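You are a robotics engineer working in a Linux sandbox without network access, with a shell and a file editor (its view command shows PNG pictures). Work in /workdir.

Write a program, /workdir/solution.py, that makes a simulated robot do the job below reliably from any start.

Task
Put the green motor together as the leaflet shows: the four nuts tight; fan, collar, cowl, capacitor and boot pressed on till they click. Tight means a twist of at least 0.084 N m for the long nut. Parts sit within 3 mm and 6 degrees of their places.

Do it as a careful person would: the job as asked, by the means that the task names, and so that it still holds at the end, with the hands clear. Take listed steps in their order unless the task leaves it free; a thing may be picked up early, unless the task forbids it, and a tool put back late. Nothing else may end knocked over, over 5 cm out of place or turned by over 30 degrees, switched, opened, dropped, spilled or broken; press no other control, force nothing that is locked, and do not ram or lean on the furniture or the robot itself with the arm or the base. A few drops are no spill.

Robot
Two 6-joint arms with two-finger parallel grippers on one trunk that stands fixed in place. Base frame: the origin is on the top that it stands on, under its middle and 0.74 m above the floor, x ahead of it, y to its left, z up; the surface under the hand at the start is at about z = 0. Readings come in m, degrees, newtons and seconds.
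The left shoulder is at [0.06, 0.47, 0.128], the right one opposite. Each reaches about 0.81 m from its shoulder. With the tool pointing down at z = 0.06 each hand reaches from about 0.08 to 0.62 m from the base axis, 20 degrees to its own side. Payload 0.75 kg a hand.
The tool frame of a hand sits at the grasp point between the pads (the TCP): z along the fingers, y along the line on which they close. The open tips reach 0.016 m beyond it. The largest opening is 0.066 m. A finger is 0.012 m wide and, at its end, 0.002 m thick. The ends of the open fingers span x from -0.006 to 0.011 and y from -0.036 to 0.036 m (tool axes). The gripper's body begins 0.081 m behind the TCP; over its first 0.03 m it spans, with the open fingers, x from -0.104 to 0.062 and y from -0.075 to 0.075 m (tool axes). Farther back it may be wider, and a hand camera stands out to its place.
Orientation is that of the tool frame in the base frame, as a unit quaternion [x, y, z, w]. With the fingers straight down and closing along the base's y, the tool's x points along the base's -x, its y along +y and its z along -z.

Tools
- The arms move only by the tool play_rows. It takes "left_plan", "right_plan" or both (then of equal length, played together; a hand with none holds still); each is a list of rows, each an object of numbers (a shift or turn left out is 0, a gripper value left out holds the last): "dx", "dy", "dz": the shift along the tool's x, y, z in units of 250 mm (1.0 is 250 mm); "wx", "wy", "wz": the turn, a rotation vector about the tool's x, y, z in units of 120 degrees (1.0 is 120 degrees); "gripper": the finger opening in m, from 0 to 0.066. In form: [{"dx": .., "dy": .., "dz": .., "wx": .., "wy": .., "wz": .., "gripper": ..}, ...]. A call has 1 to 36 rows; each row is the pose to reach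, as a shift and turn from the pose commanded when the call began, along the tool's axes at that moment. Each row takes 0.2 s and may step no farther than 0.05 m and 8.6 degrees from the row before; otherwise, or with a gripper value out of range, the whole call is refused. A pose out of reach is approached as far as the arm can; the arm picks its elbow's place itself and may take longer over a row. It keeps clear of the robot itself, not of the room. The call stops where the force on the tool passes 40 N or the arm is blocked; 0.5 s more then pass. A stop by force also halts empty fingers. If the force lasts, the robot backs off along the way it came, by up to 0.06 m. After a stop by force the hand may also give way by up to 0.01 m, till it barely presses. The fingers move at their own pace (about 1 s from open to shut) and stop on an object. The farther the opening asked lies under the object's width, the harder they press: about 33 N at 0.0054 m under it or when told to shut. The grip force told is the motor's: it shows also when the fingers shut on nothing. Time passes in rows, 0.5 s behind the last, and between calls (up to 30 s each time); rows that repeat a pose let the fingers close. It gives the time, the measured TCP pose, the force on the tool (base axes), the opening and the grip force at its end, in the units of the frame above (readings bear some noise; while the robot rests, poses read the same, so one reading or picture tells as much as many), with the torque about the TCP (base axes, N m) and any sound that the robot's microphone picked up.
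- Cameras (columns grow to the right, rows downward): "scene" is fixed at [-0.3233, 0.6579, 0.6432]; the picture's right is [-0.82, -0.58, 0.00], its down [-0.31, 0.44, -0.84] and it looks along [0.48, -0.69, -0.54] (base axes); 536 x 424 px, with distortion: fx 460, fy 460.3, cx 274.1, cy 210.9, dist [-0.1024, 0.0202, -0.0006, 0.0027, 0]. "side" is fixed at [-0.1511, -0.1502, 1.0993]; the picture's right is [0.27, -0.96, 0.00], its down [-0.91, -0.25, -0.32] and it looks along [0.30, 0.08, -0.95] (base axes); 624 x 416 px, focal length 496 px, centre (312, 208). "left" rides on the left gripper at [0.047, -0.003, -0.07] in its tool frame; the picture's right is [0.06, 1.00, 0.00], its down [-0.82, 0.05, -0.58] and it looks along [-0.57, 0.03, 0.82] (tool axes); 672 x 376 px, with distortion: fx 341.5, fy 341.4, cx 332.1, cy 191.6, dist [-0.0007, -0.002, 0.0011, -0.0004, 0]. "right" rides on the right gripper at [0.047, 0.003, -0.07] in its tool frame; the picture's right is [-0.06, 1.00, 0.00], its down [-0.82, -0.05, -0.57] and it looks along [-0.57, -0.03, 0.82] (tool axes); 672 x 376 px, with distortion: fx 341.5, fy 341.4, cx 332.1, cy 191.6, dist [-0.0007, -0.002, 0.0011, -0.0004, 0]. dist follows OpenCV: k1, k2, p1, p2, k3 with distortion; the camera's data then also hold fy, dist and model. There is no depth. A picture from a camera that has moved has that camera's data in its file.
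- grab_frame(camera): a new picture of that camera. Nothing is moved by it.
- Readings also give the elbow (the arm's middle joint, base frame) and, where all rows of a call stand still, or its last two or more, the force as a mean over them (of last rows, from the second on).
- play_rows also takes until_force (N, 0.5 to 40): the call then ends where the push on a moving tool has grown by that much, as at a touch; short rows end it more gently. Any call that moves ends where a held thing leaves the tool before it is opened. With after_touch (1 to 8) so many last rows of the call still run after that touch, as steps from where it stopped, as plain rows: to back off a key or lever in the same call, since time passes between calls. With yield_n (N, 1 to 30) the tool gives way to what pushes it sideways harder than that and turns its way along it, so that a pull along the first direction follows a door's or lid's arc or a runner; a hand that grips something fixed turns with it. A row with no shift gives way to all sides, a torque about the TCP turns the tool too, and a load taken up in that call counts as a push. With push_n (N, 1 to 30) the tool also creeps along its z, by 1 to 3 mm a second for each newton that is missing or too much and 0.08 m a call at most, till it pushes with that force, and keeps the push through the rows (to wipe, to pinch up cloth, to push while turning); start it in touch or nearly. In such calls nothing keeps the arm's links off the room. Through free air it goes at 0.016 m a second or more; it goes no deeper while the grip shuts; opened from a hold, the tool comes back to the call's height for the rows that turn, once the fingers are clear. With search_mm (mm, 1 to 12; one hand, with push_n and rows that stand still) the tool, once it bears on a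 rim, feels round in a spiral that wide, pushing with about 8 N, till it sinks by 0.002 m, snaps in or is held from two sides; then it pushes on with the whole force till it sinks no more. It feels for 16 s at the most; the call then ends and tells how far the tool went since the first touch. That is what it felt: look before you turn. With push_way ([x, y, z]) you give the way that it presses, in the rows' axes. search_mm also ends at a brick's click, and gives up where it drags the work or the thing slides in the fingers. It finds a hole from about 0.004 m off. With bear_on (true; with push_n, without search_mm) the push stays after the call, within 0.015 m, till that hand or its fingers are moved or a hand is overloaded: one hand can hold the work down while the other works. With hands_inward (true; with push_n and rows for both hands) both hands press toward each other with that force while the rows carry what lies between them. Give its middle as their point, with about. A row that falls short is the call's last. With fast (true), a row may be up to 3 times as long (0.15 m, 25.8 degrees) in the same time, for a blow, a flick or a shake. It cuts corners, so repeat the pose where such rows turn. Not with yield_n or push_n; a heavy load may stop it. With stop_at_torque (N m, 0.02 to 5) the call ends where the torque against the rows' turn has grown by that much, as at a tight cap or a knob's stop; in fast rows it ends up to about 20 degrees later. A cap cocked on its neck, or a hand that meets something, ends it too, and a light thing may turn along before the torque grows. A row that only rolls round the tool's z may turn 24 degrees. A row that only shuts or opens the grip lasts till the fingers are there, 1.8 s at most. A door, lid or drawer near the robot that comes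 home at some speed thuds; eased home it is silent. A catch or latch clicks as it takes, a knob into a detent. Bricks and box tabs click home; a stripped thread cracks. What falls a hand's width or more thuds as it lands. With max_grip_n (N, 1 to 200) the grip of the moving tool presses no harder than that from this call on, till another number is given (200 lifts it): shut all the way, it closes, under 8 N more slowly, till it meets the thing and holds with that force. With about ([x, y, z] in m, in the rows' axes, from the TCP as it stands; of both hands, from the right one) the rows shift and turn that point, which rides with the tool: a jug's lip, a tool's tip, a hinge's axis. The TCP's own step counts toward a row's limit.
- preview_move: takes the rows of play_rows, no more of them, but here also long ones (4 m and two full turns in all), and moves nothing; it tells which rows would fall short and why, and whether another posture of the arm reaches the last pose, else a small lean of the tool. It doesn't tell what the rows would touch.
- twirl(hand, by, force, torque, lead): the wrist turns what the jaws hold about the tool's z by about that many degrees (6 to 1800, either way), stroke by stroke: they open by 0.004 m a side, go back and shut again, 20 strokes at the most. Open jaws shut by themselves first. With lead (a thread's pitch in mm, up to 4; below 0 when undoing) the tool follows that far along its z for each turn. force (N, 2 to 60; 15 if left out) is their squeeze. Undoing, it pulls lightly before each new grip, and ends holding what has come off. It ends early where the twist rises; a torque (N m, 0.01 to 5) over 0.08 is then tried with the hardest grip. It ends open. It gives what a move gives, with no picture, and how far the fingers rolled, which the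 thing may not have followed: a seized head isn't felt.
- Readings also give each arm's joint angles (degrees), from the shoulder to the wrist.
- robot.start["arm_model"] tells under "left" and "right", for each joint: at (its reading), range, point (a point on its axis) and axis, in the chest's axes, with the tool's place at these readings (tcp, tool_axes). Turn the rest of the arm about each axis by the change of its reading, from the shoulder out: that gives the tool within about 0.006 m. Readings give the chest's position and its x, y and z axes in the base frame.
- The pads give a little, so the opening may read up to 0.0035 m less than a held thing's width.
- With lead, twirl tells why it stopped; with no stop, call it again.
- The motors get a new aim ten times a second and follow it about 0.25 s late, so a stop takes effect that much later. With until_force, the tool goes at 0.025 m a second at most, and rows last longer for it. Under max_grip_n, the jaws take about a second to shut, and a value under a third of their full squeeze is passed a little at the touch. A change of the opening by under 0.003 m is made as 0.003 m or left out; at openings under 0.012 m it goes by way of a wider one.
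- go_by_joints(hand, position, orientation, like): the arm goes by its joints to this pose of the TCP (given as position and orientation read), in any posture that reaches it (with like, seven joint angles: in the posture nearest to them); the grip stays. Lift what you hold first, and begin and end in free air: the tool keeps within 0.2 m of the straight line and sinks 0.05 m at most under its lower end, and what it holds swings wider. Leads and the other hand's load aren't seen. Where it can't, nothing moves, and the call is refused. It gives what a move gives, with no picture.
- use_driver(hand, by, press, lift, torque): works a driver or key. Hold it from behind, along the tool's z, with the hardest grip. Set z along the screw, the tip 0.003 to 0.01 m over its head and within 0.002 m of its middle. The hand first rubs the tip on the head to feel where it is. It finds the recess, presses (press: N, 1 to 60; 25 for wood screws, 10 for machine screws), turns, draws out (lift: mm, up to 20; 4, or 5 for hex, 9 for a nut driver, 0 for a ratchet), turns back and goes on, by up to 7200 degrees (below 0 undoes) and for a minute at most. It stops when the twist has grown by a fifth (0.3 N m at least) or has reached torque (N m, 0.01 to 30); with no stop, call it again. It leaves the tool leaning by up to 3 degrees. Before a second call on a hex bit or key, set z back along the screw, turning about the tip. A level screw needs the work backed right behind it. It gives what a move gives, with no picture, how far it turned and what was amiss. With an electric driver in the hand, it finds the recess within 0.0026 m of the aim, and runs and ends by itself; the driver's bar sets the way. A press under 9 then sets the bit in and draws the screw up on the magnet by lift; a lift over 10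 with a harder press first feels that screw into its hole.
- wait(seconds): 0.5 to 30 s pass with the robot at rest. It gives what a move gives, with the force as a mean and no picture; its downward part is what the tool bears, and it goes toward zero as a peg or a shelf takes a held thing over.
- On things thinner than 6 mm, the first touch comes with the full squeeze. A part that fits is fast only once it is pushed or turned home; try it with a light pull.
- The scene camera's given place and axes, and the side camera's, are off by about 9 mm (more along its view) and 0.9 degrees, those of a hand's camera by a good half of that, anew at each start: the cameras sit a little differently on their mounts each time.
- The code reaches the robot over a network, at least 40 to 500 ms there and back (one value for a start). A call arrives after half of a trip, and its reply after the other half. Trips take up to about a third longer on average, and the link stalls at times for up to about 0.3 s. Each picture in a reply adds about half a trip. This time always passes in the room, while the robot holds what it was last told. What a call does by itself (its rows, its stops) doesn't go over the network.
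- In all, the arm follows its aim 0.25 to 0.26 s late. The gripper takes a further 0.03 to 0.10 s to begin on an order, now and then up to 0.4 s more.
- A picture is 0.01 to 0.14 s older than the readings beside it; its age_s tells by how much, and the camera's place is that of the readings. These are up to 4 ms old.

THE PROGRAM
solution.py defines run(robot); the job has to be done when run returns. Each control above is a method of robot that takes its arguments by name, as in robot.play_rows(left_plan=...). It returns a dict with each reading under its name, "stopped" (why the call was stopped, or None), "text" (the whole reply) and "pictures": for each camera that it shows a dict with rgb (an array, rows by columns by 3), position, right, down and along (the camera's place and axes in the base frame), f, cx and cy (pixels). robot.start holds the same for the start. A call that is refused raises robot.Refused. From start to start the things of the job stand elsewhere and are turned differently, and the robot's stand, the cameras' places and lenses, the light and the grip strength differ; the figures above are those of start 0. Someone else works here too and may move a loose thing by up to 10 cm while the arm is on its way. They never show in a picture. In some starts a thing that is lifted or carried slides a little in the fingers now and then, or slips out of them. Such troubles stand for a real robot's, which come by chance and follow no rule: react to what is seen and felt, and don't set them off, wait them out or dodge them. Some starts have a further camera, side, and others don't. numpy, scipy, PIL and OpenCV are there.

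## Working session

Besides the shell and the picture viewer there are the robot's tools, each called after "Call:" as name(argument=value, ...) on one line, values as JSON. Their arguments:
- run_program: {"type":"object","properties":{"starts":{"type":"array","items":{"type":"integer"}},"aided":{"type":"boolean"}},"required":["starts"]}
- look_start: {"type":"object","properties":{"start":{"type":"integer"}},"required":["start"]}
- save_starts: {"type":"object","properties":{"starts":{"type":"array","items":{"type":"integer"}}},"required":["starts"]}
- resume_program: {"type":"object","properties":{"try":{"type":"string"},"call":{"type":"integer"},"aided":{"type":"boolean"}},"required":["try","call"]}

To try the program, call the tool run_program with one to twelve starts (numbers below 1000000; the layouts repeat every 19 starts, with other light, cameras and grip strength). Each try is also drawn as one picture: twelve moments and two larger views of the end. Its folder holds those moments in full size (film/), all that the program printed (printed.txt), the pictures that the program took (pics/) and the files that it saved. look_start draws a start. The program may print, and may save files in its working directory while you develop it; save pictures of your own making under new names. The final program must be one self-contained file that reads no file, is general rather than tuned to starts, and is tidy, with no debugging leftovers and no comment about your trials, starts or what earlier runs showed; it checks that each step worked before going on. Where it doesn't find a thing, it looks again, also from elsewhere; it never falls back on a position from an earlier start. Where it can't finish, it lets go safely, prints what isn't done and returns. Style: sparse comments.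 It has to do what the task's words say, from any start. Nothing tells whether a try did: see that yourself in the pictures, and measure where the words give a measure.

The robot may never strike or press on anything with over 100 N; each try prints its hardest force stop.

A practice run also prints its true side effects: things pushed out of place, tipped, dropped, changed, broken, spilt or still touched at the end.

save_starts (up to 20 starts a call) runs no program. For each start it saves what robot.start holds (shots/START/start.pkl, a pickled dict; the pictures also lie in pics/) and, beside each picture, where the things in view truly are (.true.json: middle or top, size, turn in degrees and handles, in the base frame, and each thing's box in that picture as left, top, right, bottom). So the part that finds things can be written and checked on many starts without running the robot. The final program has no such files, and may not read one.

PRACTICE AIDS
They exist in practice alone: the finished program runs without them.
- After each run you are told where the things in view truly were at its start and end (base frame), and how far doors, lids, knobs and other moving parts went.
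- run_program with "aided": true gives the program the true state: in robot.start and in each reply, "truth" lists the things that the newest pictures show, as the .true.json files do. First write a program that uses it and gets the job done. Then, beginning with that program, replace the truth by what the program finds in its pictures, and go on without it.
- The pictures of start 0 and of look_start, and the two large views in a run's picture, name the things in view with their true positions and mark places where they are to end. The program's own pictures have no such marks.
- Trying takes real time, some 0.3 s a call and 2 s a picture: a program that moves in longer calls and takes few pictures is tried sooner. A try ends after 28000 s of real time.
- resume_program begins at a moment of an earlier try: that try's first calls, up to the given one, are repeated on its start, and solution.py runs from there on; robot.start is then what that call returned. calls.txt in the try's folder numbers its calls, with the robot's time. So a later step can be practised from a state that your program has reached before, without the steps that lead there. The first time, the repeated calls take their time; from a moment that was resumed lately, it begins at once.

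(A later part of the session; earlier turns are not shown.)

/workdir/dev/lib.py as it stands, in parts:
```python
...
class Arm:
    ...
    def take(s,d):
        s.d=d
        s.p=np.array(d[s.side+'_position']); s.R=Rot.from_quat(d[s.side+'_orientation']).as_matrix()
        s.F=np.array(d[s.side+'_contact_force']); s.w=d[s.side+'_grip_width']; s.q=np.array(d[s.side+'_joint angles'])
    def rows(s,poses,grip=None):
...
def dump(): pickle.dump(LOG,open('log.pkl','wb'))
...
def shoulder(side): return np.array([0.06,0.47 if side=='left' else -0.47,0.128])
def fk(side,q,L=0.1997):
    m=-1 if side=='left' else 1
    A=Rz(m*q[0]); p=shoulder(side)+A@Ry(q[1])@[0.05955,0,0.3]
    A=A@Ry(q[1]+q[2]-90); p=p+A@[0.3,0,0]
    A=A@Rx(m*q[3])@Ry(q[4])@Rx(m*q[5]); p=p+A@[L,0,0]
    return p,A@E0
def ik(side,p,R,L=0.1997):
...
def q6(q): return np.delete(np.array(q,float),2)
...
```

View /workdir/v/a.png

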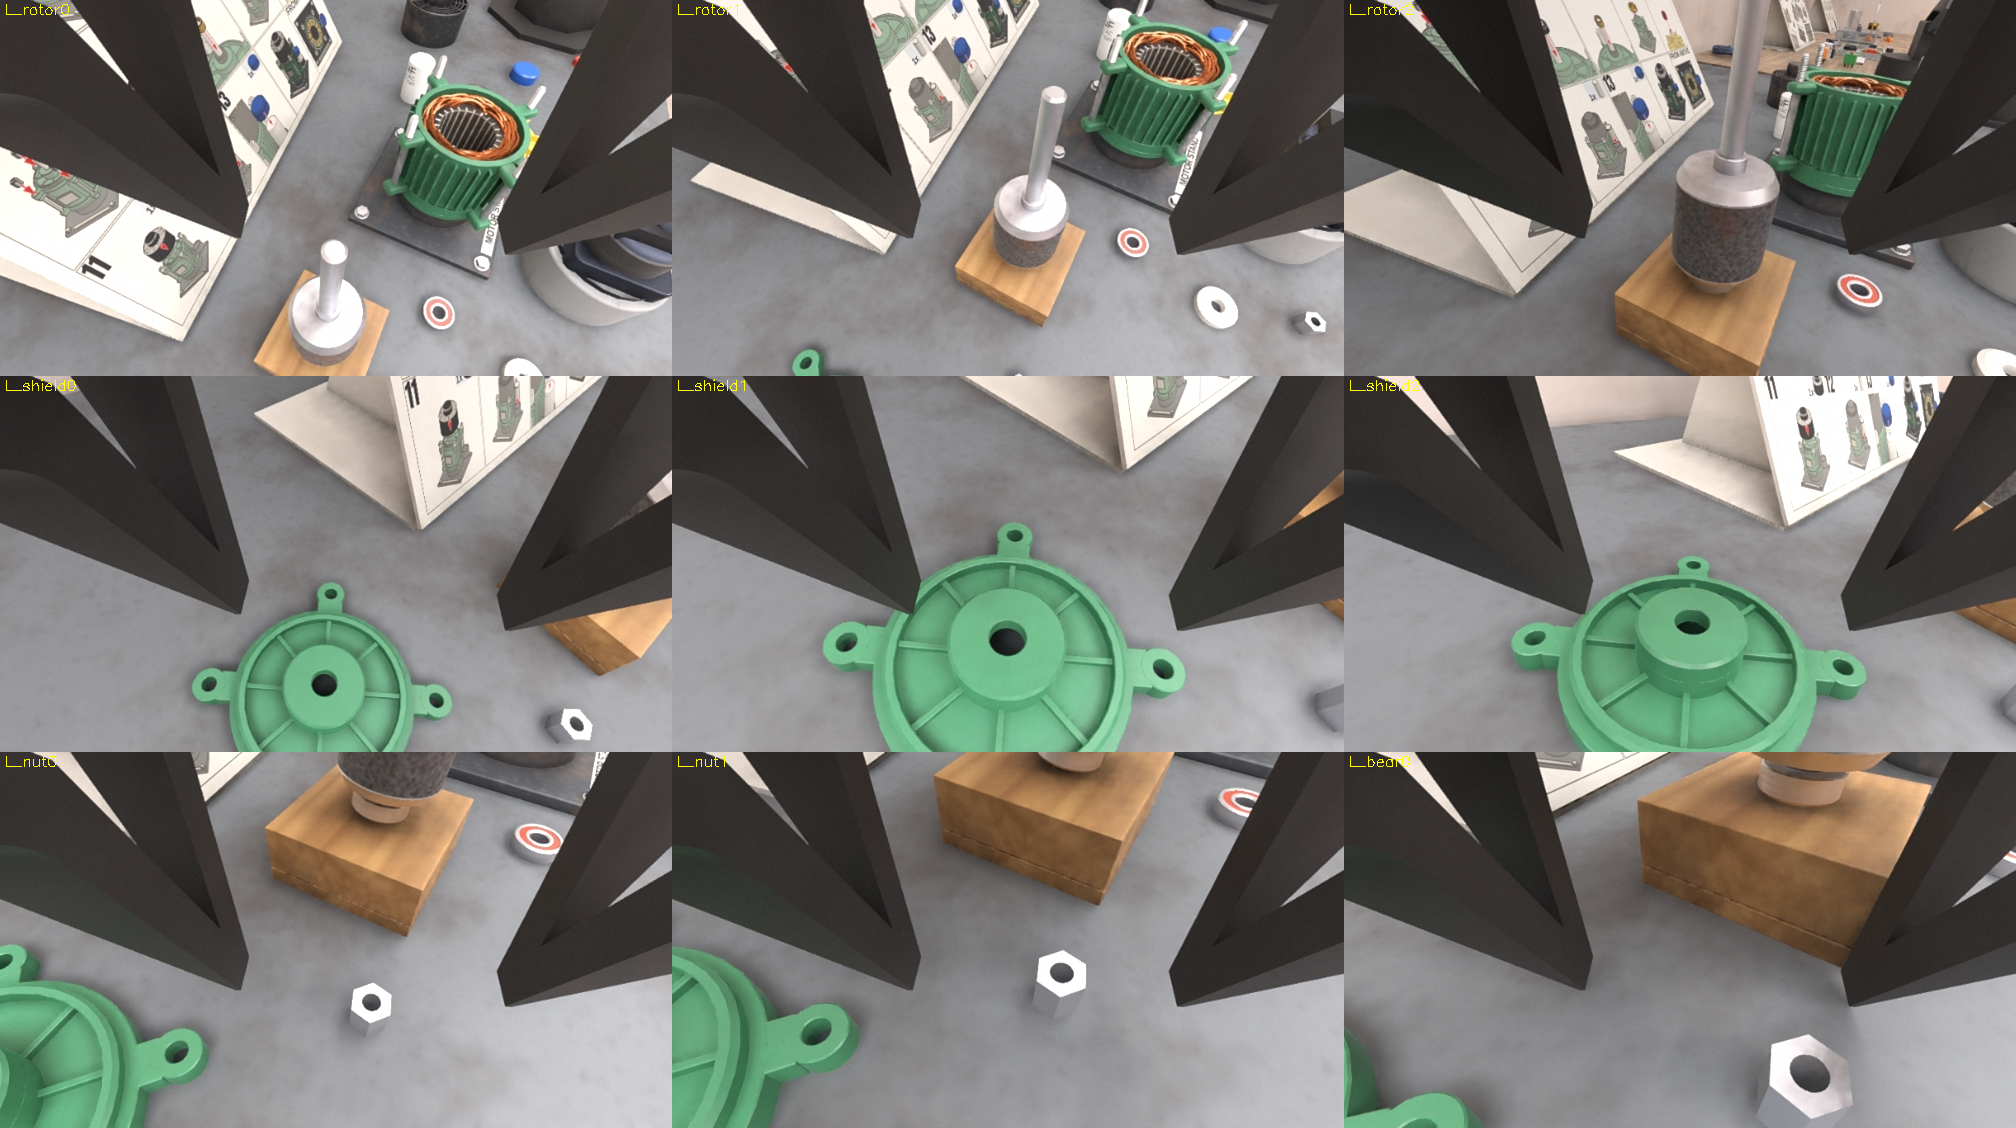

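View /workdir/v/b.png

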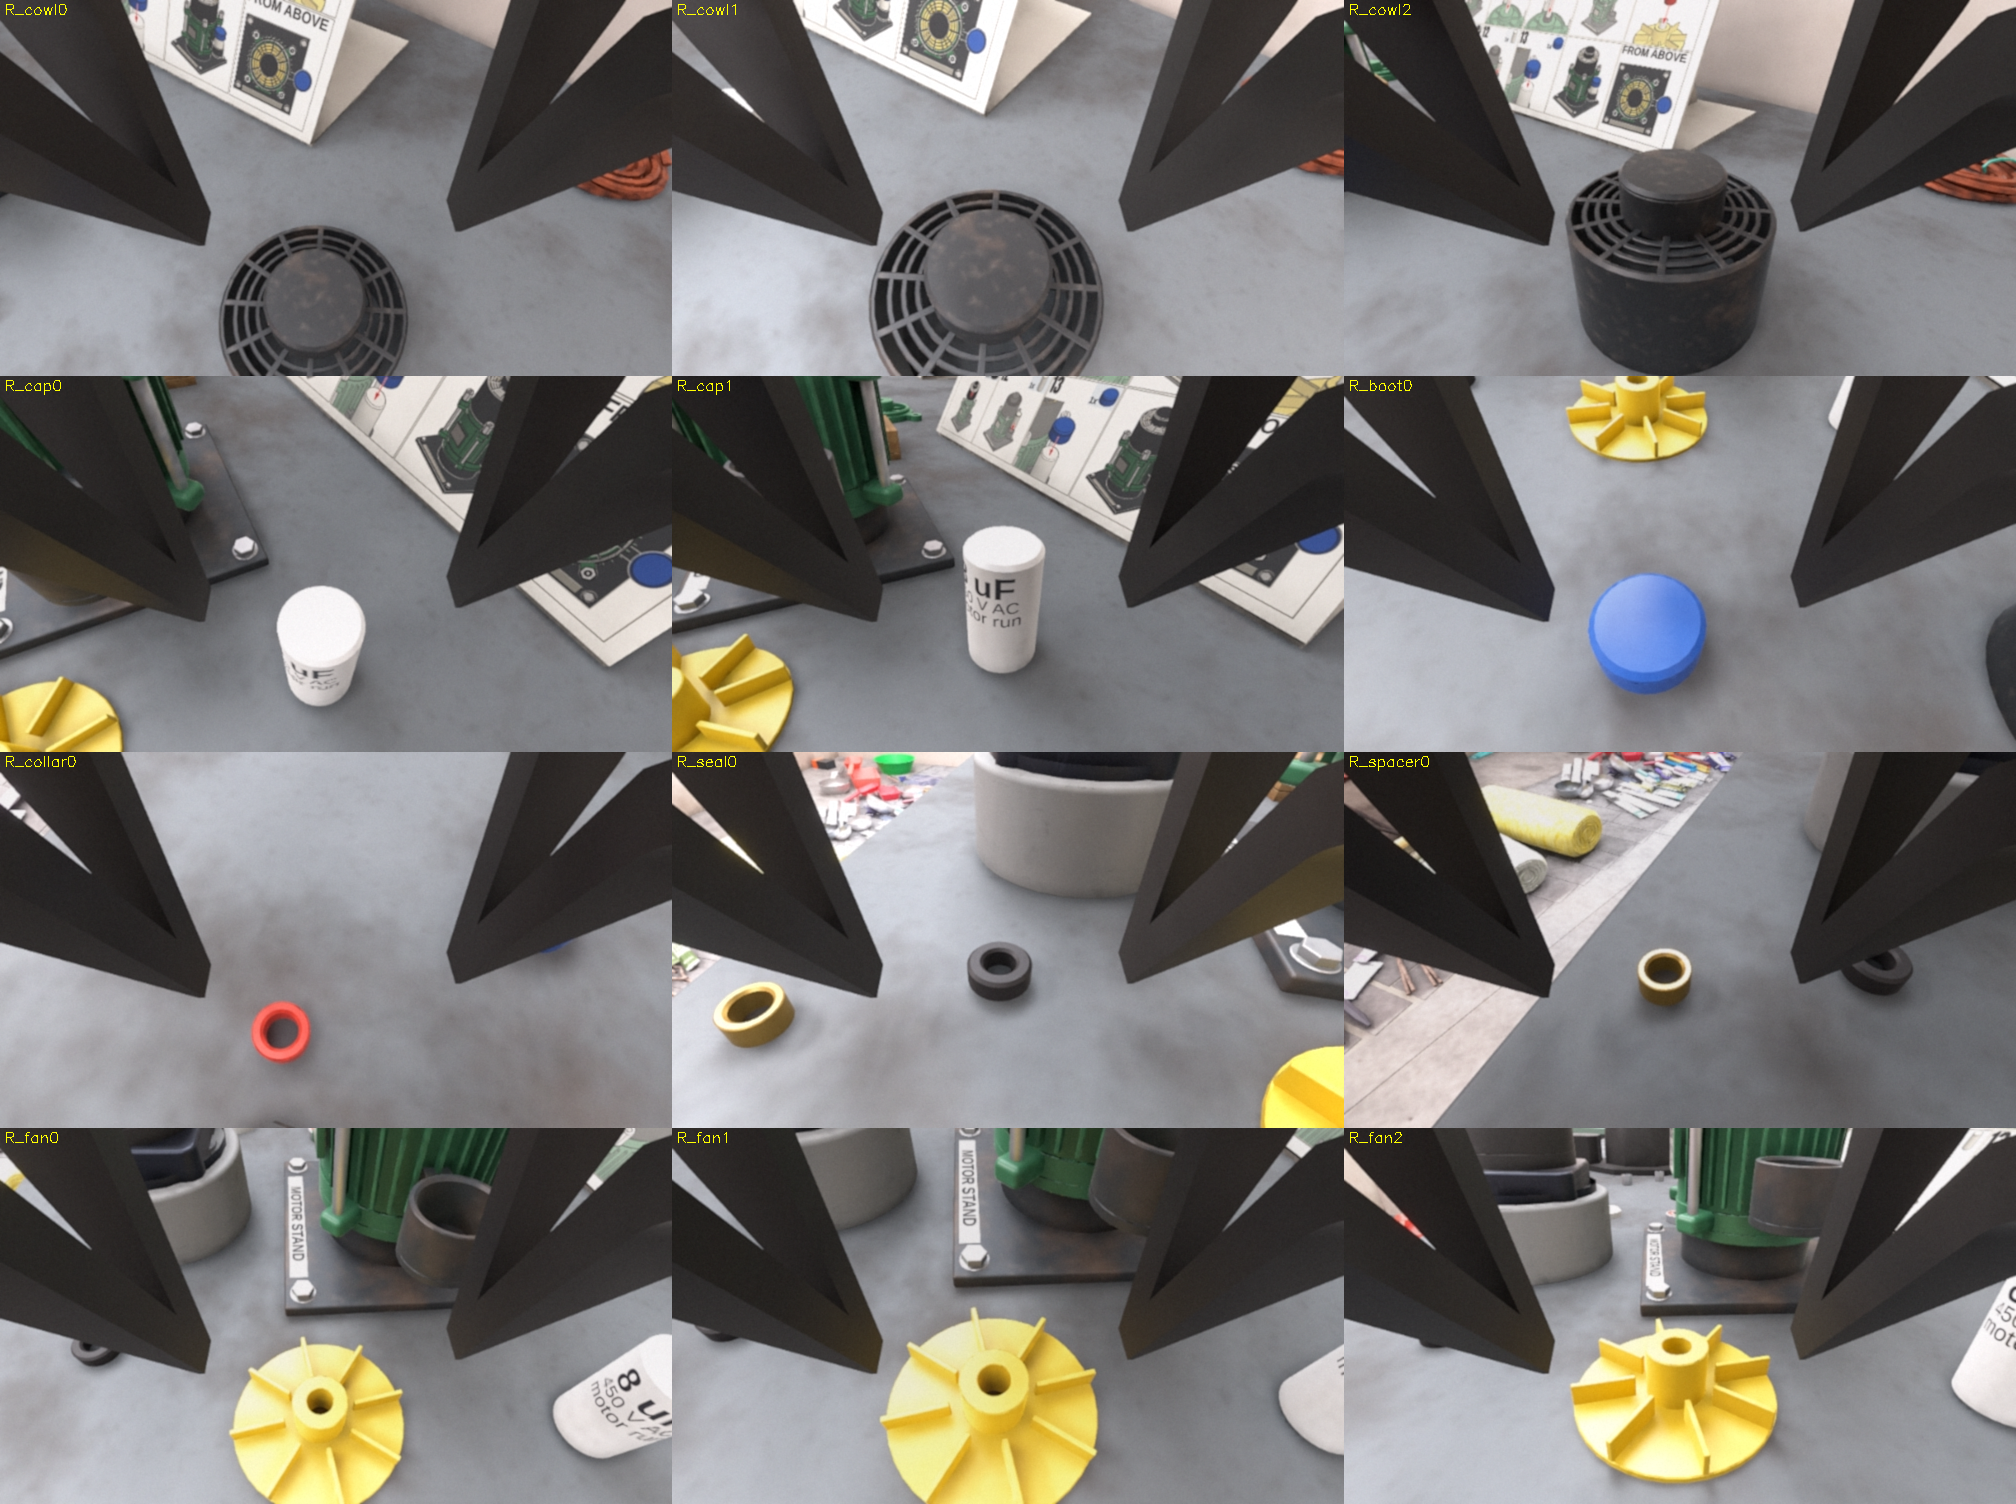

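View /workdir/v/c.png

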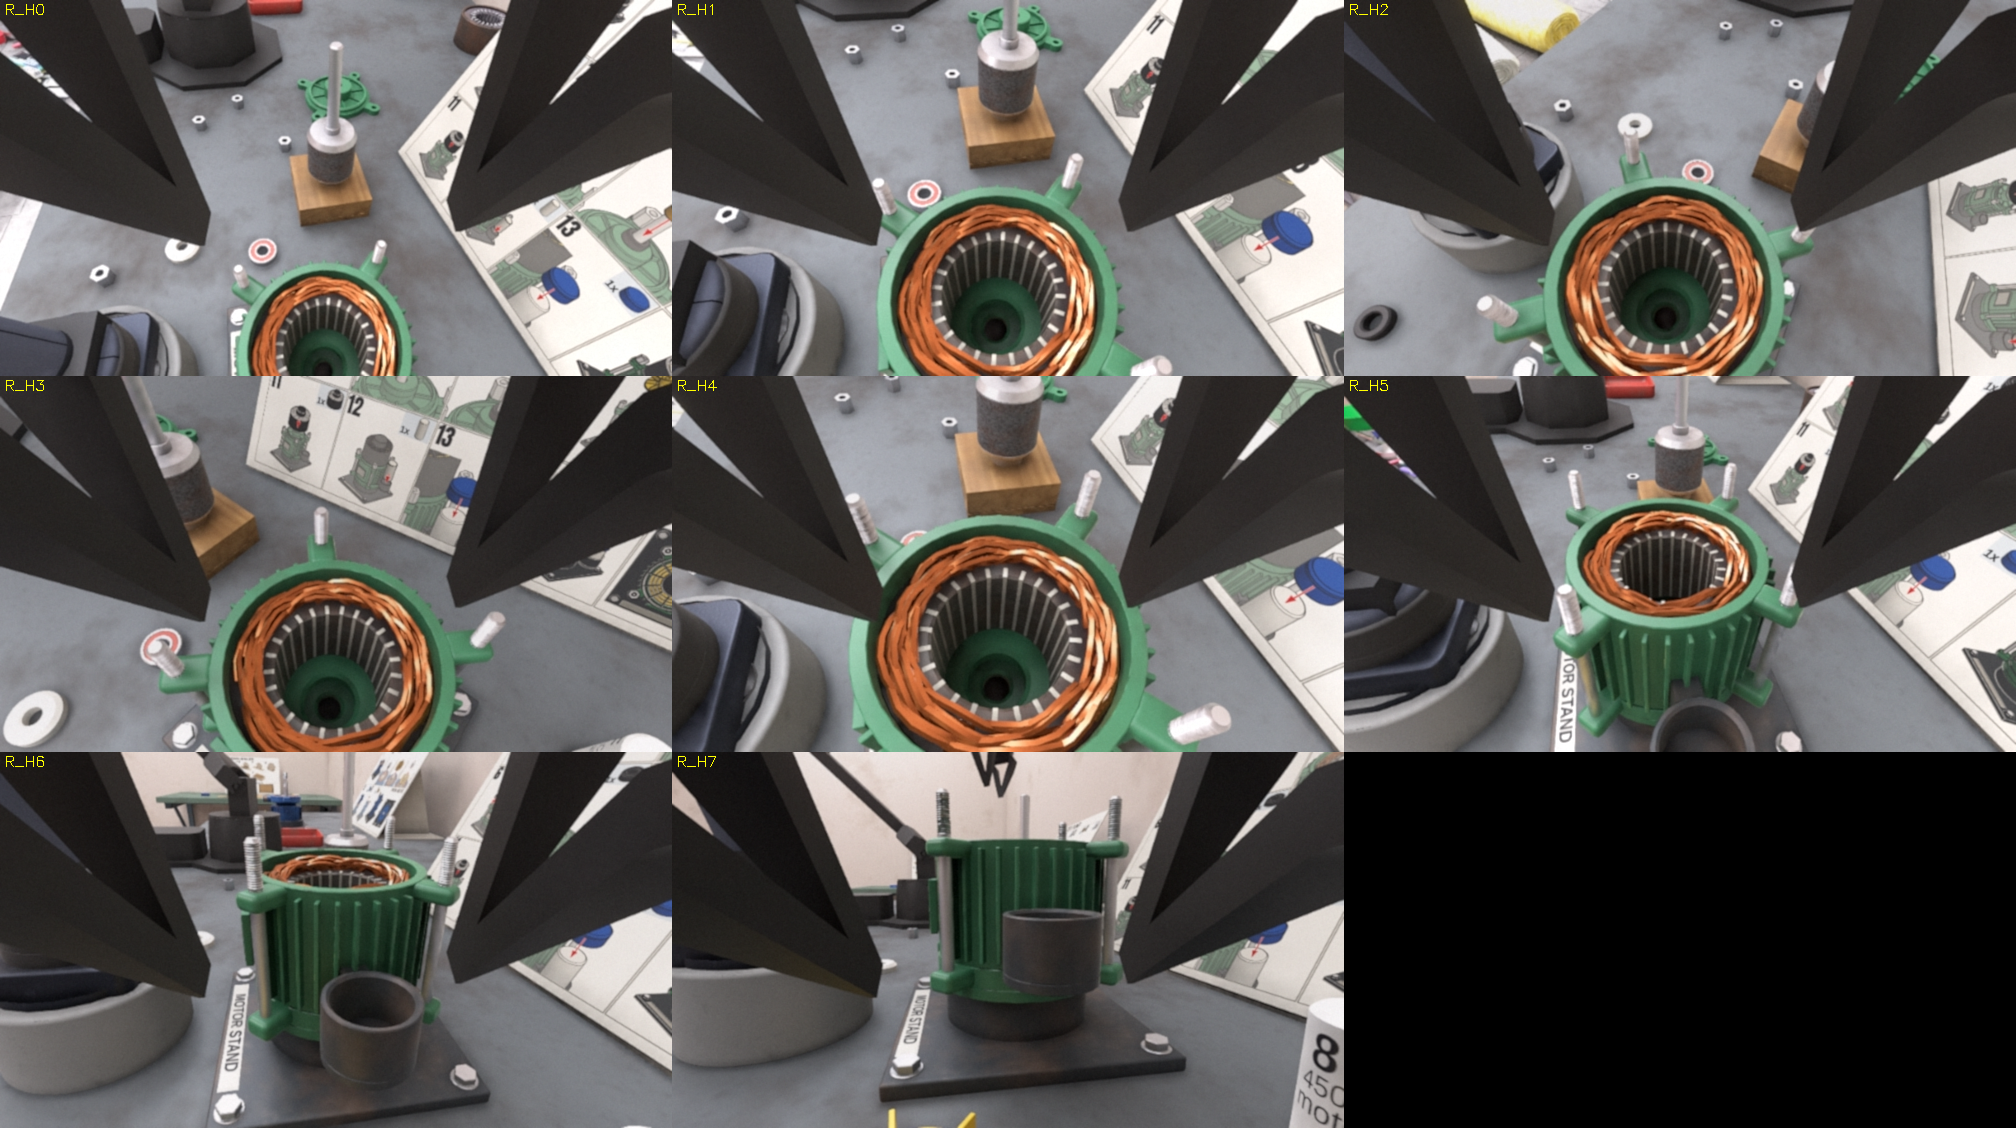

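```bash
cd /workdir; cat > dev/cam.py <<'E'
import numpy as np, cv2, pickle
from scipy.spatial.transform import Rotation as Rot
class Cam:
    def __init__(s,pic):
        s.c=np.array(pic['position'],float); M=np.array([pic['right'],pic['down'],pic['along']],float).T
        u,_,v=np.linalg.svd(M); s.R=u@v
        s.f=np.array([pic['f'],pic.get('fy',pic['f'])]); s.o=np.array([pic['cx'],pic['cy']]); s.k=np.array(pic.get('dist',[0]*5),float)
        s.rgb=pic['rgb']
    def moved(s,c,R):
        o=object.__new__(Cam); o.__dict__.update(s.__dict__); o.c=c; o.R=R; return o
    def bend(s,u):
        x,y=u[...,0],u[...,1]; r=np.minimum(x*x+y*y,4); k=s.k
        g=1+r*(k[0]+r*(k[1]+r*k[4]))
        return np.stack([x*g+2*k[2]*x*y+k[3]*(r+2*x*x),y*g+k[2]*(r+2*y*y)+2*k[3]*x*y],-1)
    def pix(s,P):
        X=(np.asarray(P,float)-s.c)@s.R
        return s.bend(X[...,:2]/np.maximum(X[...,2:],1e-4))*s.f+s.o
    def ray(s,uv):
        t=(np.asarray(uv,float)-s.o)/s.f; u=t.copy()
        for _ in range(6): u=u+t-s.bend(u)
        d=np.concatenate([u,np.ones(u.shape[:-1]+(1,))],-1)@s.R.T
        return d/np.linalg.norm(d,axis=-1,keepdims=True)
    def hit(s,uv,z):
        d=s.ray(uv); return s.c+d*((z-s.c[2])/d[...,2:])
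E
cat > dev/ba.py <<'E'
import sys; sys.path.insert(0,'dev')
from lib import *; from cam import Cam
from scipy.optimize import least_squares
from scipy.sparse import lil_matrix
import itertools
log=pickle.load(open('runs/004_start0/log.pkl','rb'))
V=[(e[2],e[1],Cam(e[3]['pictures'][e[1]]),e[3]) for e in log if e[0]=='snap']
masks={}
for side in ('left','right'):
    st=np.array([v[2].rgb.mean(2) for v in V if v[1]==side]); m=(np.percentile(st,90,axis=0)<75).astype(np.uint8)
    m=cv2.morphologyEx(m,cv2.MORPH_CLOSE,np.ones((5,5)));masks[side]=255*(1-cv2.dilate(m,np.ones((13,13))))
sift=cv2.SIFT_create(3000,contrastThreshold=0.012)
K=[]
for n,side,c,d in V:
    g=cv2.cvtColor(c.rgb,cv2.COLOR_RGB2GRAY); kp,de=sift.detectAndCompute(g,masks[side])
    K.append((np.array([k.pt for k in kp])-0.25,np.sqrt(de/de.sum(1,keepdims=True))))
par={}
def find(a):
    while par.setdefault(a,a)!=a: a=par[a]
    return a
bf=cv2.BFMatcher()
for i,j in itertools.combinations(range(len(V)),2):
    m=[a for a,b in bf.knnMatch(K[i][1],K[j][1],k=2) if a.distance<0.75*b.distance]
    if len(m)<12: continue
    a=K[i][0][[x.queryIdx for x in m]]; b=K[j][0][[x.trainIdx for x in m]]
    ci,cj=V[i][2],V[j][2]; ra,rb=ci.ray(a),cj.ray(b); t=cj.c-ci.c
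    n=np.cross(t,ra); n/=np.linalg.norm(n,axis=1,keepdims=True)
    g=np.abs((n*rb).sum(1))<0.15
    if g.sum()<12: continue
    Km=np.array([[341.5,0,332.1],[0,341.4,191.6],[0,0,1]])
    E,inl=cv2.findEssentialMat(a[g],b[g],Km,cv2.RANSAC,0.999,0.7)
    if inl is None or inl.sum()<12: continue
    for x in np.array(m)[g][inl.ravel()>0]: par[find((i,x.queryIdx))]=find((j,x.trainIdx))
tr={}
for a in list(par): tr.setdefault(find(a),[]).append(a)
tr=[t for t in tr.values() if len(set(i for i,_ in t))==len(t)]
def tri(cams,uvs):
    A=np.zeros((3,3));b=np.zeros(3)
    for c,u in zip(cams,uvs):
        d=c.ray(u);M=np.eye(3)-np.outer(d,d);A+=M;b+=M@c.c
    return np.linalg.solve(A,b),np.linalg.eigvalsh(A)[0]
obs=[];P=[]
for t in tr:
    p,e=tri([V[i][2] for i,_ in t],[K[i][0][k] for i,k in t])
    if e<0.002 or p[2]<-0.06 or p[2]>0.3 or np.abs(p).max()>0.7: continue
    for i,k in t: obs.append((i,len(P),*K[i][0][k]))
    P.append(p)
P=np.array(P);obs=np.array(obs);print(len(P),len(obs))
pickle.dump((P,obs),open('dev/tracks.pkl','wb'))
print({V[i][0]:int((obs[:,0]==i).sum()) for i in range(len(V))})
# truth boxes
for n,side,c,d in V[:3]+V[-3:]:
    print(n,[(t['name'],t['box']) for t in d['truth'] if 'box' in t][:3])
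E
time python3 dev/ba.py; cat runs/004_start0/calls.txt | tail -12; ls runs/004_start0/pics | head -12
```

```text
1959 5462
{'L_rotor0': 298, 'L_rotor1': 216, 'L_rotor2': 162, 'L_shield0': 54, 'L_shield1': 25, 'L_shield2': 28, 'L_nut0': 69, 'L_nut1': 31, 'L_sling0': 24, 'L_sling1': 0, 'L_sling2': 13, 'L_bear0': 5, 'L_H0': 414, 'L_H1': 456, 'L_H2': 295, 'L_H3': 186, 'L_H4': 346, 'L_H5': 351, 'R_cowl0': 128, 'R_cowl1': 121, 'R_cowl2': 124, 'R_cap0': 97, 'R_cap1': 135, 'R_boot0': 0, 'R_collar0': 0, 'R_fan0': 103, 'R_fan1': 74, 'R_fan2': 32, 'R_seal0': 0, 'R_spacer0': 0, 'R_H0': 308, 'R_H1': 360, 'R_H2': 133, 'R_H3': 251, 'R_H4': 268, 'R_H5': 171, 'R_H6': 110, 'R_H7': 74}
L_rotor0 []
L_rotor1 []
L_rotor2 []
R_H5 []
R_H6 []
R_H7 []
76 77.9 s play_rows
77 77.9 s grab_frame
78 81.0 s play_rows
79 81.0 s grab_frame
80 83.0 s play_rows
81 83.1 s grab_frame
82 84.5 s play_rows
83 84.6 s grab_frame
84 86.0 s play_rows
85 86.0 s grab_frame
86 87.5 s play_rows
87 87.5 s grab_frame
000_left.json
000_left.png
000_right.json
000_right.png
000_scene.json
000_scene.png
000_side.json
000_side.png
003_left.json
003_left.png
006_left.json
006_left.png
real	0m10.645s
user	0m12.301s
sys	0m0.914s
```

```bash
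cd /workdir; cat > dev/ba2.py <<'E'
import sys; sys.path.insert(0,'dev')
from lib import *; from cam import Cam
import scipy.sparse as sp, scipy.sparse.linalg as spl
log=pickle.load(open('runs/004_start0/log.pkl','rb'))
V=[(e[2],e[1],Cam(e[3]['pictures'][e[1]]),e[3]) for e in log if e[0]=='snap']
P,obs=pickle.load(open('dev/tracks.pkl','rb'))
names=[v[0] for v in V]
# hand-marked ground points (pixels in the turned pictures)
G={'nutA':[.143,.234,.014],'bear':[.105,.096,.008],'sling':[.033,.115,.008],'nutC':[-.03,.096,.014],'rot':[.18,.155,.173],'shield':[.226,.321,.024],'nutB':[.044,.288,.014],'nutD':[.091,.324,.014],
'cap':[.208,-.155,.056],'cowl':[.232,-.315,.0685],'fan':[.087,-.143,.022],'boot':[.083,-.271,.015],'seal':[-.016,-.101,.008]}
M=[('L_rotor0','bear',438,312),('L_rotor0','rot',334,251),('L_rotor1','bear',461,242),('L_rotor1','sling',545,306),('L_rotor1','nutC',643,321),('L_rotor1','rot',381,94),('L_rotor0','boot',523,70),
('L_shield0','shield',324,307),('L_shield0','nutA',576,347),('L_shield1','shield',336,261),('L_shield2','shield',347,245),
('R_H0','nutC',99,272),('R_H0','bear',262,249),('R_H0','nutA',284,141),('R_H0','nutB',199,120),('R_H0','nutD',237,99),('R_H0','rot',336,44),
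('R_H1','nutC',55,214),('R_H1','bear',252,192),('R_H1','nutB',180,49),('R_H1','nutD',226,29),('R_H2','sling',291,124),('R_H2','seal',31,321),
('R_cap0','cap',321,248),('R_cap1','cap',332,170),('R_cowl0','cowl',315,296),('R_cowl1','cowl',316,270),('R_cowl2','cowl',329,173),('R_fan0','fan',320,272),('R_fan1','fan',322,250),('R_fan2','fan',333,216)]
gi={k:len(P)+i for i,k in enumerate(G)}; P=np.vstack([P,list(G.values())]); GP=np.array(list(G.values()))
obs=np.vstack([obs,[(names.index(n),gi[k],671-u,375-v) for n,k,u,v in M]])
cams=[v[2].moved(v[2].c.copy(),v[2].R.copy()) for v in V]
nc=len(cams); ci=obs[:,0].astype(int); pi=obs[:,1].astype(int)
def skew(v): 
    z=np.zeros(len(v)); return np.stack([np.stack([z,-v[:,2],v[:,1]],1),np.stack([v[:,2],z,-v[:,0]],1),np.stack([-v[:,1],v[:,0],z],1)],1)
for it in range(40):
    C=np.array([c.c for c in cams])[ci]; R=np.array([c.R for c in cams])[ci]; D=P[pi]-C
    X=np.einsum('ni,nij->nj',D,R); c0=cams[0]
    r=c0.bend(X[:,:2]/X[:,2:])*c0.f+c0.o-obs[:,2:]
    J=np.zeros((len(X),2,3)); J[:,0,0]=J[:,1,1]=341.5/X[:,2]; J[:,:,2]=-341.5*X[:,:2]/X[:,2:]**2
    JP=J@R.transpose(0,2,1); JR=JP@skew(D)
    s=max(0.5,20*0.7**it); e=np.linalg.norm(r,axis=1); s=np.where(pi>=gi['nutA'],max(s,3),s); w=1/np.sqrt(1+(e/s)**2)/0.5
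    rows=np.arange(2*len(X)).reshape(-1,2,1)
    cols=np.concatenate([ci[:,None]*6+np.arange(6),nc*6+pi[:,None]*3+np.arange(3)],1)[:,None,:]
    val=np.concatenate([-JP,JR,JP],2)*w[:,None,None]
    A=sp.csr_matrix((val.ravel(),(np.broadcast_to(rows,val.shape).ravel(),np.broadcast_to(cols,val.shape).ravel())),shape=(2*len(X),nc*6+3*len(P)))
    pw=np.r_[np.tile([1/.02]*3+[1/.1]*3,nc),np.full(3*len(P),1/0.3)]; pw[-GP.size:]=1/0.0003
    pr=np.zeros(len(pw)); pr[:nc*6]=np.concatenate([np.r_[c.c-v[2].c,Rot.from_matrix(c.R@v[2].R.T).as_rotvec()] for c,v in zip(cams,V)]); pr[-GP.size:]=(P[-len(GP):]-GP).ravel()
    dx=-spl.spsolve((A.T@A+sp.diags(pw**2)).tocsc(),A.T@(r*w[:,None]).ravel()+pw**2*pr)
    for k,c in enumerate(cams): c.c=c.c+dx[6*k:6*k+3]; c.R=Rot.from_rotvec(dx[6*k+3:6*k+6]).as_matrix()@c.R
    P=P+dx[nc*6:].reshape(-1,3)
print(np.median(e), e[-len(M):].round(1)); print(((P[-len(GP):]-GP)*1000).round(1).tolist())
for k,(c,v) in enumerate(zip(cams,V)):
    Rt=Rot.from_quat(v[3][v[1]+'_orientation']).as_matrix(); pt=np.array(v[3][v[1]+'_position'])
    dR=c.R@v[2].R.T; tcp=c.c+dR@(pt-v[2].c)
    print(f'{v[0]:10s}',(ci==k).sum(),'cam',((c.c-v[2].c)*1000).round(1),'tcp',((tcp-pt)*1000).round(1),'rot base',np.degrees(Rot.from_matrix(dR).as_rotvec()).round(2),'tool',(Rt.T@np.degrees(Rot.from_matrix(dR).as_rotvec())).round(2),q6(v[3][v[1]+'_joint angles']))
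pickle.dump(({n:c for n,c in zip(names,cams)},P,obs,e),open('dev/ba004.pkl','wb'))
E
time python3 dev/ba2.py
```

```text
0.17492226918908815 [0.8 0.4 0.8 0.8 0.2 0.3 1.3 0.6 0.4 0.6 0.1 0.9 0.6 0.9 0.9 0.7 0.6 0.3 0.4 0.5 0.7 0.5 0.3 0.5 0.2 0.9 1.2 0.3 0.8 0.4 0.3]
[[-0.4, -0.3, -0.0], [0.1, -0.1, 0.4], [-0.0, 0.1, -0.3], [-0.4, 0.0, 0.4], [0.0, 0.3, 0.1], [0.4, 0.1, 0.1], [-0.1, -0.1, -0.1], [0.1, -0.2, -0.3], [0.3, -0.1, 0.1], [-0.4, -0.1, -0.1], [-0.0, 0.1, 0.0], [0.3, 0.1, -0.2], [0.1, 0.0, -0.1]]Traceback (most recent call last):
  File "/workdir/dev/ba2.py", line 40, in <module>
    Rt=Rot.from_quat(v[3][v[1]+'_orientation']).as_matrix(); pt=np.array(v[3][v[1]+'_position'])
                     ~~~~^^^^^^^^^^^^^^^^^^^^^
KeyError: 'left_orientation'

real	0m33.188s
user	0m30.330s
sys	0m2.401s
```

```bash
cd /workdir; python3 - <<'E'
import re
s=open('dev/ba2.py').read()
s=s.replace("V=[(e[2],e[1],Cam(e[3]['pictures'][e[1]]),e[3]) for e in log if e[0]=='snap']","V=[(e[2],e[1],Cam(e[3]['pictures'][e[1]]),log[i-1][-1]) for i,e in enumerate(log) if e[0]=='snap']\nprint([ (e[3].keys(),e[3]['text']) for e in log if e[0]=='snap'][0])")
open('dev/ba2.py','w').write(s)
E
python3 dev/ba2.py
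```

```text
(dict_keys(['stopped', 'text', 'taken', 'truth', 'pictures']), 'taken')
0.17492226918908815 [0.8 0.4 0.8 0.8 0.2 0.3 1.3 0.6 0.4 0.6 0.1 0.9 0.6 0.9 0.9 0.7 0.6 0.3 0.4 0.5 0.7 0.5 0.3 0.5 0.2 0.9 1.2 0.3 0.8 0.4 0.3]
[[-0.4, -0.3, -0.0], [0.1, -0.1, 0.4], [-0.0, 0.1, -0.3], [-0.4, 0.0, 0.4], [0.0, 0.3, 0.1], [0.4, 0.1, 0.1], [-0.1, -0.1, -0.1], [0.1, -0.2, -0.3], [0.3, -0.1, 0.1], [-0.4, -0.1, -0.1], [-0.0, 0.1, 0.0], [0.3, 0.1, -0.2], [0.1, 0.0, -0.1]]
L_rotor0   301 cam [ 4.   0.8 -8.2] tcp [ 0.1 -2.3 -7.3] rot base [-2.55  3.23  0.17] tool [ 3.94 -1.2  -0.15] [69.  -5.3 96.3 -0.5 89.6  0.2]
L_rotor1   220 cam [ 2.6  0.2 -7.8] tcp [-0.7 -2.8 -7. ] rot base [-2.62  3.08  0.6 ] tool [ 3.87 -1.17 -0.59] [ 66.6 -15.3 112.1  -0.6  83.7   0.1]
L_rotor2   162 cam [ 4.3 -2.2 -5.4] tcp [ 4.7 -2.9 -3.9] rot base [-2.31  2.12  1.77] tool [ 1.85 -1.28 -2.81] [ 67.  -27.5 141.2  -0.7  41.7   0.1]
L_shield0  56 cam [ 2.1  2.8 -6.8] tcp [ 1.4 -0.6 -5.7] rot base [-3.67  1.24  1.59] tool [ 3.56 -1.54 -1.59] [ 42.1 -21.8 132.9  -0.3  68.7   0.1]
L_shield1  26 cam [25.8 30.9 12.5] tcp [ 8.  14.9 13.4] rot base [-11.56  12.72  -3.67] tool [17.16  1.68  3.44] [ 42.1 -15.8 140.2  -0.2  54.8   0. ]
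L_shield2  29 cam [ 4.9  2.3 -4.6] tcp [ 5.9  1.8 -3. ] rot base [-3.26  0.98  2.4 ] tool [ 2.05 -1.46 -3.32] [ 41.9 -33.6 156.4  -0.1  37.1  -0.3]
L_nut0     69 cam [10.   0.5  1.1] tcp [ 2.4 -0.2 -0.5] rot base [-1.78  8.84  4.3 ] tool [ 8.78  1.79 -4.41] [ 68.3 -11.8 137.4  -0.8  53.6   1.4]
L_nut1     31 cam [ 5.9  4.3 -2.1] tcp [ 0.7  1.3 -1.7] rot base [-3.89  7.46  4.56] tool [ 8.22 -0.66 -4.85] [ 68.2  -8.  139.9  -0.9  46.3   1.5]
L_sling0   24 cam [-9.9 18.7  4.4] tcp [ 2.2 22.1  7.8] rot base [-3.17 -3.   14.47] tool [ -0.1   -3.68 -14.67] [ 70.3   2.5 126.9  -1.7  55.8   6.5]
L_sling1   0 cam [0. 0. 0.] tcp [0. 0. 0.] rot base [0. 0. 0.] tool [0. 0. 0.] [ 70.2   4.5 128.8  -1.7  50.9   6.6]
L_sling2   13 cam [8.2 5.4 4.8] tcp [6.7 6.1 2.8] rot base [-0.72  4.29  2.07] tool [ 3.06  1.5  -3.41] [ 70.   -9.1 148.9 -12.2  19.7  19.7]
L_bear0    5 cam [ -4.8   3.  -29.8] tcp [  2.2  -1.5 -20.7] rot base [-7.96 -2.8   4.68] tool [ 0.24 -8.16 -5.14] [ 68.   -5.1 141.9  -6.2  32.   10.9]
L_H0       414 cam [ 5.5  2.2 -6.8] tcp [ 2.8 -0.9 -6. ] rot base [-3.    2.71  0.41] tool [ 3.82 -1.04 -0.9 ] [60.8  2.7 92.3 -2.  78.4  3.8]
L_H1       456 cam [ 5.3  2.8 -6.8] tcp [ 2.8 -0.3 -6.2] rot base [-3.01  2.75  0.93] tool [ 3.89 -1.03 -1.15] [60.7  7.7 94.1 -1.9 75.7  3.6]
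L_H2       295 cam [ 2.4  7.8 -5.1] tcp [-0.7  4.5 -6.7] rot base [-3.37  2.81  0.89] tool [ 4.01  1.64 -1.1 ] [60.6  8.  94.1 -1.7 75.7 43.2]
L_H3       186 cam [ 5.  -3.1 -9. ] tcp [ 2.8 -6.5 -6.5] rot base [-2.86  2.57  0.95] tool [ 2.18 -3.11 -1.1 ] [ 60.6   8.2  94.2  -1.8  75.9 -36.2]
L_H4       346 cam [ 5.7  2.4 -7.1] tcp [ 3.4 -0.5 -6.4] rot base [-3.    2.7   1.29] tool [ 3.82 -1.07 -1.47] [60.5  9.6 97.4 -1.8 70.9  3.2]
L_H5       351 cam [ 5.6  0.6 -5.6] tcp [ 4.8 -1.  -4.6] rot base [-2.8   2.35  1.44] tool [ 2.91 -1.05 -2.43] [ 61.2  -9.  118.9  -3.2  53.3   5.2]
R_cowl0    129 cam [ -0.3  -1.5 -10. ] tcp [ 3.6 -1.2 -7.7] rot base [-0.92 -4.1   2.07] tool [ 3.44 -2.45 -2.03] [ 42.  -21.9 127.3  -0.4  75.2   0.2]
R_cowl1    122 cam [ 1.8 -0.1 -5.7] tcp [ 4.5 -0.1 -4.2] rot base [-1.37 -3.27  2.42] tool [ 3.18 -1.53 -2.43] [ 42.  -19.8 132.9  -0.4  66.6   0.2]
R_cowl2    125 cam [ 4.7  1.  -3.9] tcp [ 5.4  2.  -1.9] rot base [-1.34 -3.29  2.06] tool [ 2.07 -1.52 -3.2 ] [ 42.7 -49.8 158.3  -0.8  46.7   0. ]
R_cap0     98 cam [ 2.4  1.1 -2.2] tcp [ 3.7  1.8 -1.4] rot base [-0.31 -2.55  2.51] tool [ 2.47 -0.85 -2.46] [ 65.1   2.9 112.4  -0.9  65.7   0.8]
R_cap1     136 cam [ 1.5  2.7 -3.8] tcp [ 1.2  4.1 -2.3] rot base [-0.09 -3.03  2.77] tool [ 1.74 -1.23 -3.52] [ 64.8 -12.5 136.7  -0.8  36.9   0.1]
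R_boot0    0 cam [0. 0. 0.] tcp [ 0.  0. -0.] rot base [0. 0. 0.] tool [0. 0. 0.] [ 82.8 -17.  146.1  -1.1  51.8   0.4]
R_collar0  0 cam [0. 0. 0.] tcp [ 0. -0.  0.] rot base [0. 0. 0.] tool [0. 0. 0.] [108.8 -19.6 150.2  -0.9  60.2   0.6]
R_fan0     104 cam [4.6 3.6 0.9] tcp [4.2 3.7 1. ] rot base [-0.17 -1.41  2.64] tool [ 1.47  0.04 -2.62] [ 85.5   0.4 117.8  -0.7  62.8   0.1]
R_fan1     75 cam [0.9 2.4 0.1] tcp [1.7 2.8 0.4] rot base [-0.   -2.52  2.86] tool [ 2.52 -0.22 -2.84] [ 85.4   3.8 120.4  -0.8  56.    0.1]
R_fan2     33 cam [ 0.4  1.9 -1.9] tcp [-1.9  3.  -0.6] rot base [ 0.87 -2.07  3.14] tool [ 0.56 -1.07 -3.67] [ 85.1 -12.3 144.1  -1.3  24.6   0.5]
R_seal0    0 cam [0. 0. 0.] tcp [ 0. -0.  0.] rot base [0. 0. 0.] tool [0. 0. 0.] [101.5   5.3 126.1  -1.   34.9   0.6]
R_spacer0  0 cam [0. 0. 0.] tcp [ 0. -0.  0.] rot base [0. 0. 0.] tool [0. 0. 0.] [111.8   6.7 123.5  -0.9  41.4   0.6]
R_H0       314 cam [-0.9  2.8 -3.7] tcp [ 2.   3.5 -2.5] rot base [ 0.51 -3.09  0.71] tool [ 2.91 -1.04 -0.87] [80.5 17.2 65.9 -0.6 93.5  0.2]
R_H1       364 cam [-1.2  2.6 -3.3] tcp [ 1.5  3.4 -2.3] rot base [ 0.47 -3.08  1.28] tool [ 2.96 -1.   -1.25] [80.4 20.1 74.1 -0.7 86.4  0.2]
R_H2       135 cam [-0.9  4.4 -1.5] tcp [ 1.8  4.6 -2.2] rot base [ 0.49 -2.94  1.28] tool [ 2.81  1.04 -1.24] [ 80.4  20.1  74.4  -0.7  86.1 -39.6]
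R_H3       251 cam [-2.6  0.8 -4.7] tcp [ 0.5  2.  -2.4] rot base [ 0.29 -3.17  1.34] tool [ 1.84 -2.62 -1.28] [80.4 20.3 74.4 -0.8 86.1 39.8]
R_H4       268 cam [-1.   2.5 -3.2] tcp [ 1.5  3.3 -2.2] rot base [ 0.42 -3.04  1.52] tool [ 2.93 -0.96 -1.48] [80.3 20.7 79.  -0.6 80.9  0.5]
R_H5       171 cam [ 0.4  3.8 -2.5] tcp [ 1.4  4.7 -1.3] rot base [ 0.42 -2.94  1.81] tool [ 2.34 -0.96 -2.39] [ 80.2   0.3 105.8  -1.   60.8   0.5]
R_H6       110 cam [1.2 5.3 0.4] tcp [-0.4  5.8  0.9] rot base [-0.12 -2.64  2.61] tool [ 1.05 -0.36 -3.54] [ 80.  -12.2 131.2  -1.   32.3   0.2]
R_H7       74 cam [ 0.7  3.3 -1.8] tcp [-3.7  4.5 -0.1] rot base [ 0.84 -2.17  3.52] tool [-0.99 -1.23 -3.92] [ 79.5 -14.1 149.5  -4.5   0.9   3.8]
```

```bash
cd /workdir; cat > dev/kfit.py <<'E'
import sys; sys.path.insert(0,'dev')
from lib import *; from cam import Cam
from scipy.optimize import least_squares
log=pickle.load(open('runs/004_start0/log.pkl','rb'))
V=[(e[2],e[1],Cam(e[3]['pictures'][e[1]]),log[i-1][-1]) for i,e in enumerate(log) if e[0]=='snap']
cams,P,obs,e=pickle.load(open('dev/ba004.pkl','rb'))
for side in ('left','right'):
    D=[]
    for k,(n,s,c,d) in enumerate(V):
        if s!=side or (obs[:,0]==k).sum()<100 or 'cowl0' in n or 'fan0' in n: continue
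        Rt=Rot.from_quat(d[s+'_orientation']).as_matrix(); pt=np.array(d[s+'_position'])
        D.append((n,c,cams[n],q6(d[s+'_joint angles']),Rt.T@(c.c-pt),Rt.T@c.R))
    t0=np.mean([d[4] for d in D],0); R0=Rot.from_matrix([d[5] for d in D]).mean().as_matrix()
    print(t0,np.std([d[4] for d in D],0)*1000, R0)
    def res(x):
        out=[]
        for n,c,ct,q,_,_ in D:
            Rt=c.R@R0.T; pt=c.c-Rt@t0; q=ik(side,pt,Rt)
            r1=np.hypot(*(pt-shoulder(side))[:2]); 
            g=np.array([0,x[12]*(r1-0.4),x[13]*(np.cos(np.radians(q[1]+q[2]-90))-0.9),0,0,0])
            p,R=fk(side,q+x[:6]+g)
            cc=p+R@(t0+x[6:9]/1000); RR=R@Rot.from_rotvec(np.radians(x[9:12])).as_matrix()@R0
            dR=ct.R@RR.T; tip=ct.c+dR@(p-cc)
            out.append(np.r_[(tip-p)*1000,np.degrees(Rot.from_matrix(dR).as_rotvec())*4])
        return np.r_[np.ravel(out),x[:6]/10,x[6:9]/10,x[9:12]/1,x[12:]/10]
    r=least_squares(res,np.zeros(14))
    print(side,r.x.round(2))
    for d,e in zip(D,r.fun[:-14].reshape(-1,6)): print(f'{d[0]:10s}',e[:3].round(1),(e[3:]/4).round(2))
E
python3 dev/kfit.py
```

```text
[ 0.0474 -0.004  -0.0702] [0.3916 0.153  0.125 ] [[ 0.0591 -0.8176 -0.5728]
 [ 0.9983  0.0491  0.0329]
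 [ 0.0013 -0.5737  0.819 ]]
left [-1.12 -0.93  1.1   3.95 -1.76 -1.11 -2.43  7.51  6.1   0.02  0.29 -0.05  1.1   1.75]
L_rotor0   [-0.5 -0.2 -0.1] [ 0.05  0.   -0.01]
L_rotor1   [-0.5 -0.5  0.8] [0.17 0.02 0.02]
L_rotor2   [-0.6 -0.4  0.3] [ 0.27 -0.2  -0.01]
L_H0       [0.  0.3 0.2] [-0.11 -0.06 -0.01]
L_H1       [-0.   0.5 -0. ] [-0.08 -0.    0.05]
L_H2       [-0.2  1.1 -0.2] [-0.27 -0.06 -0.  ]
L_H3       [ 0.2 -0.4 -0.7] [0.02 0.01 0.02]
L_H4       [ 0.2  0.2 -0.6] [-0.07  0.05  0.06]
L_H5       [ 0.3 -0.2  0.3] [-0.   -0.03  0.02]
[ 0.0471  0.0021 -0.0697] [0.3166 0.3022 0.1896] [[-0.0608 -0.8169 -0.5736]
 [ 0.9982 -0.0507 -0.0335]
 [-0.0017 -0.5746  0.8185]]
right [ 1.18 -0.4   0.11 -2.85 -0.74  0.03 -0.95  0.27  5.31  0.24  0.11 -0.    1.48 -1.21]
R_cowl1    [-1.2  0.9 -1.3] [-0.06 -0.45  0.15]
R_cowl2    [-1.4  0.6 -0.7] [-0.12 -0.35  0.09]
R_cap1     [-0.3 -0.1 -0.4] [ 0.1  -0.29  0.09]
R_H0       [ 0.7  0.4 -0.3] [ 0.06  0.09 -0.1 ]
R_H1       [0.2 0.2 0.1] [ 0.02  0.12 -0.09]
R_H2       [1.1 1.4 0.3] [-0.14  0.3  -0.13]
R_H3       [-1.3 -0.9  0. ] [-0.04 -0.12 -0.06]
R_H4       [ 0.3 -0.1  0.3] [-0.02  0.12 -0.13]
R_H5       [-0.   0.4  0.2] [-0.08  0.14 -0.1 ]
R_H6       [0.8 0.5 1.8] [-0.64  0.15  0.15]
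```

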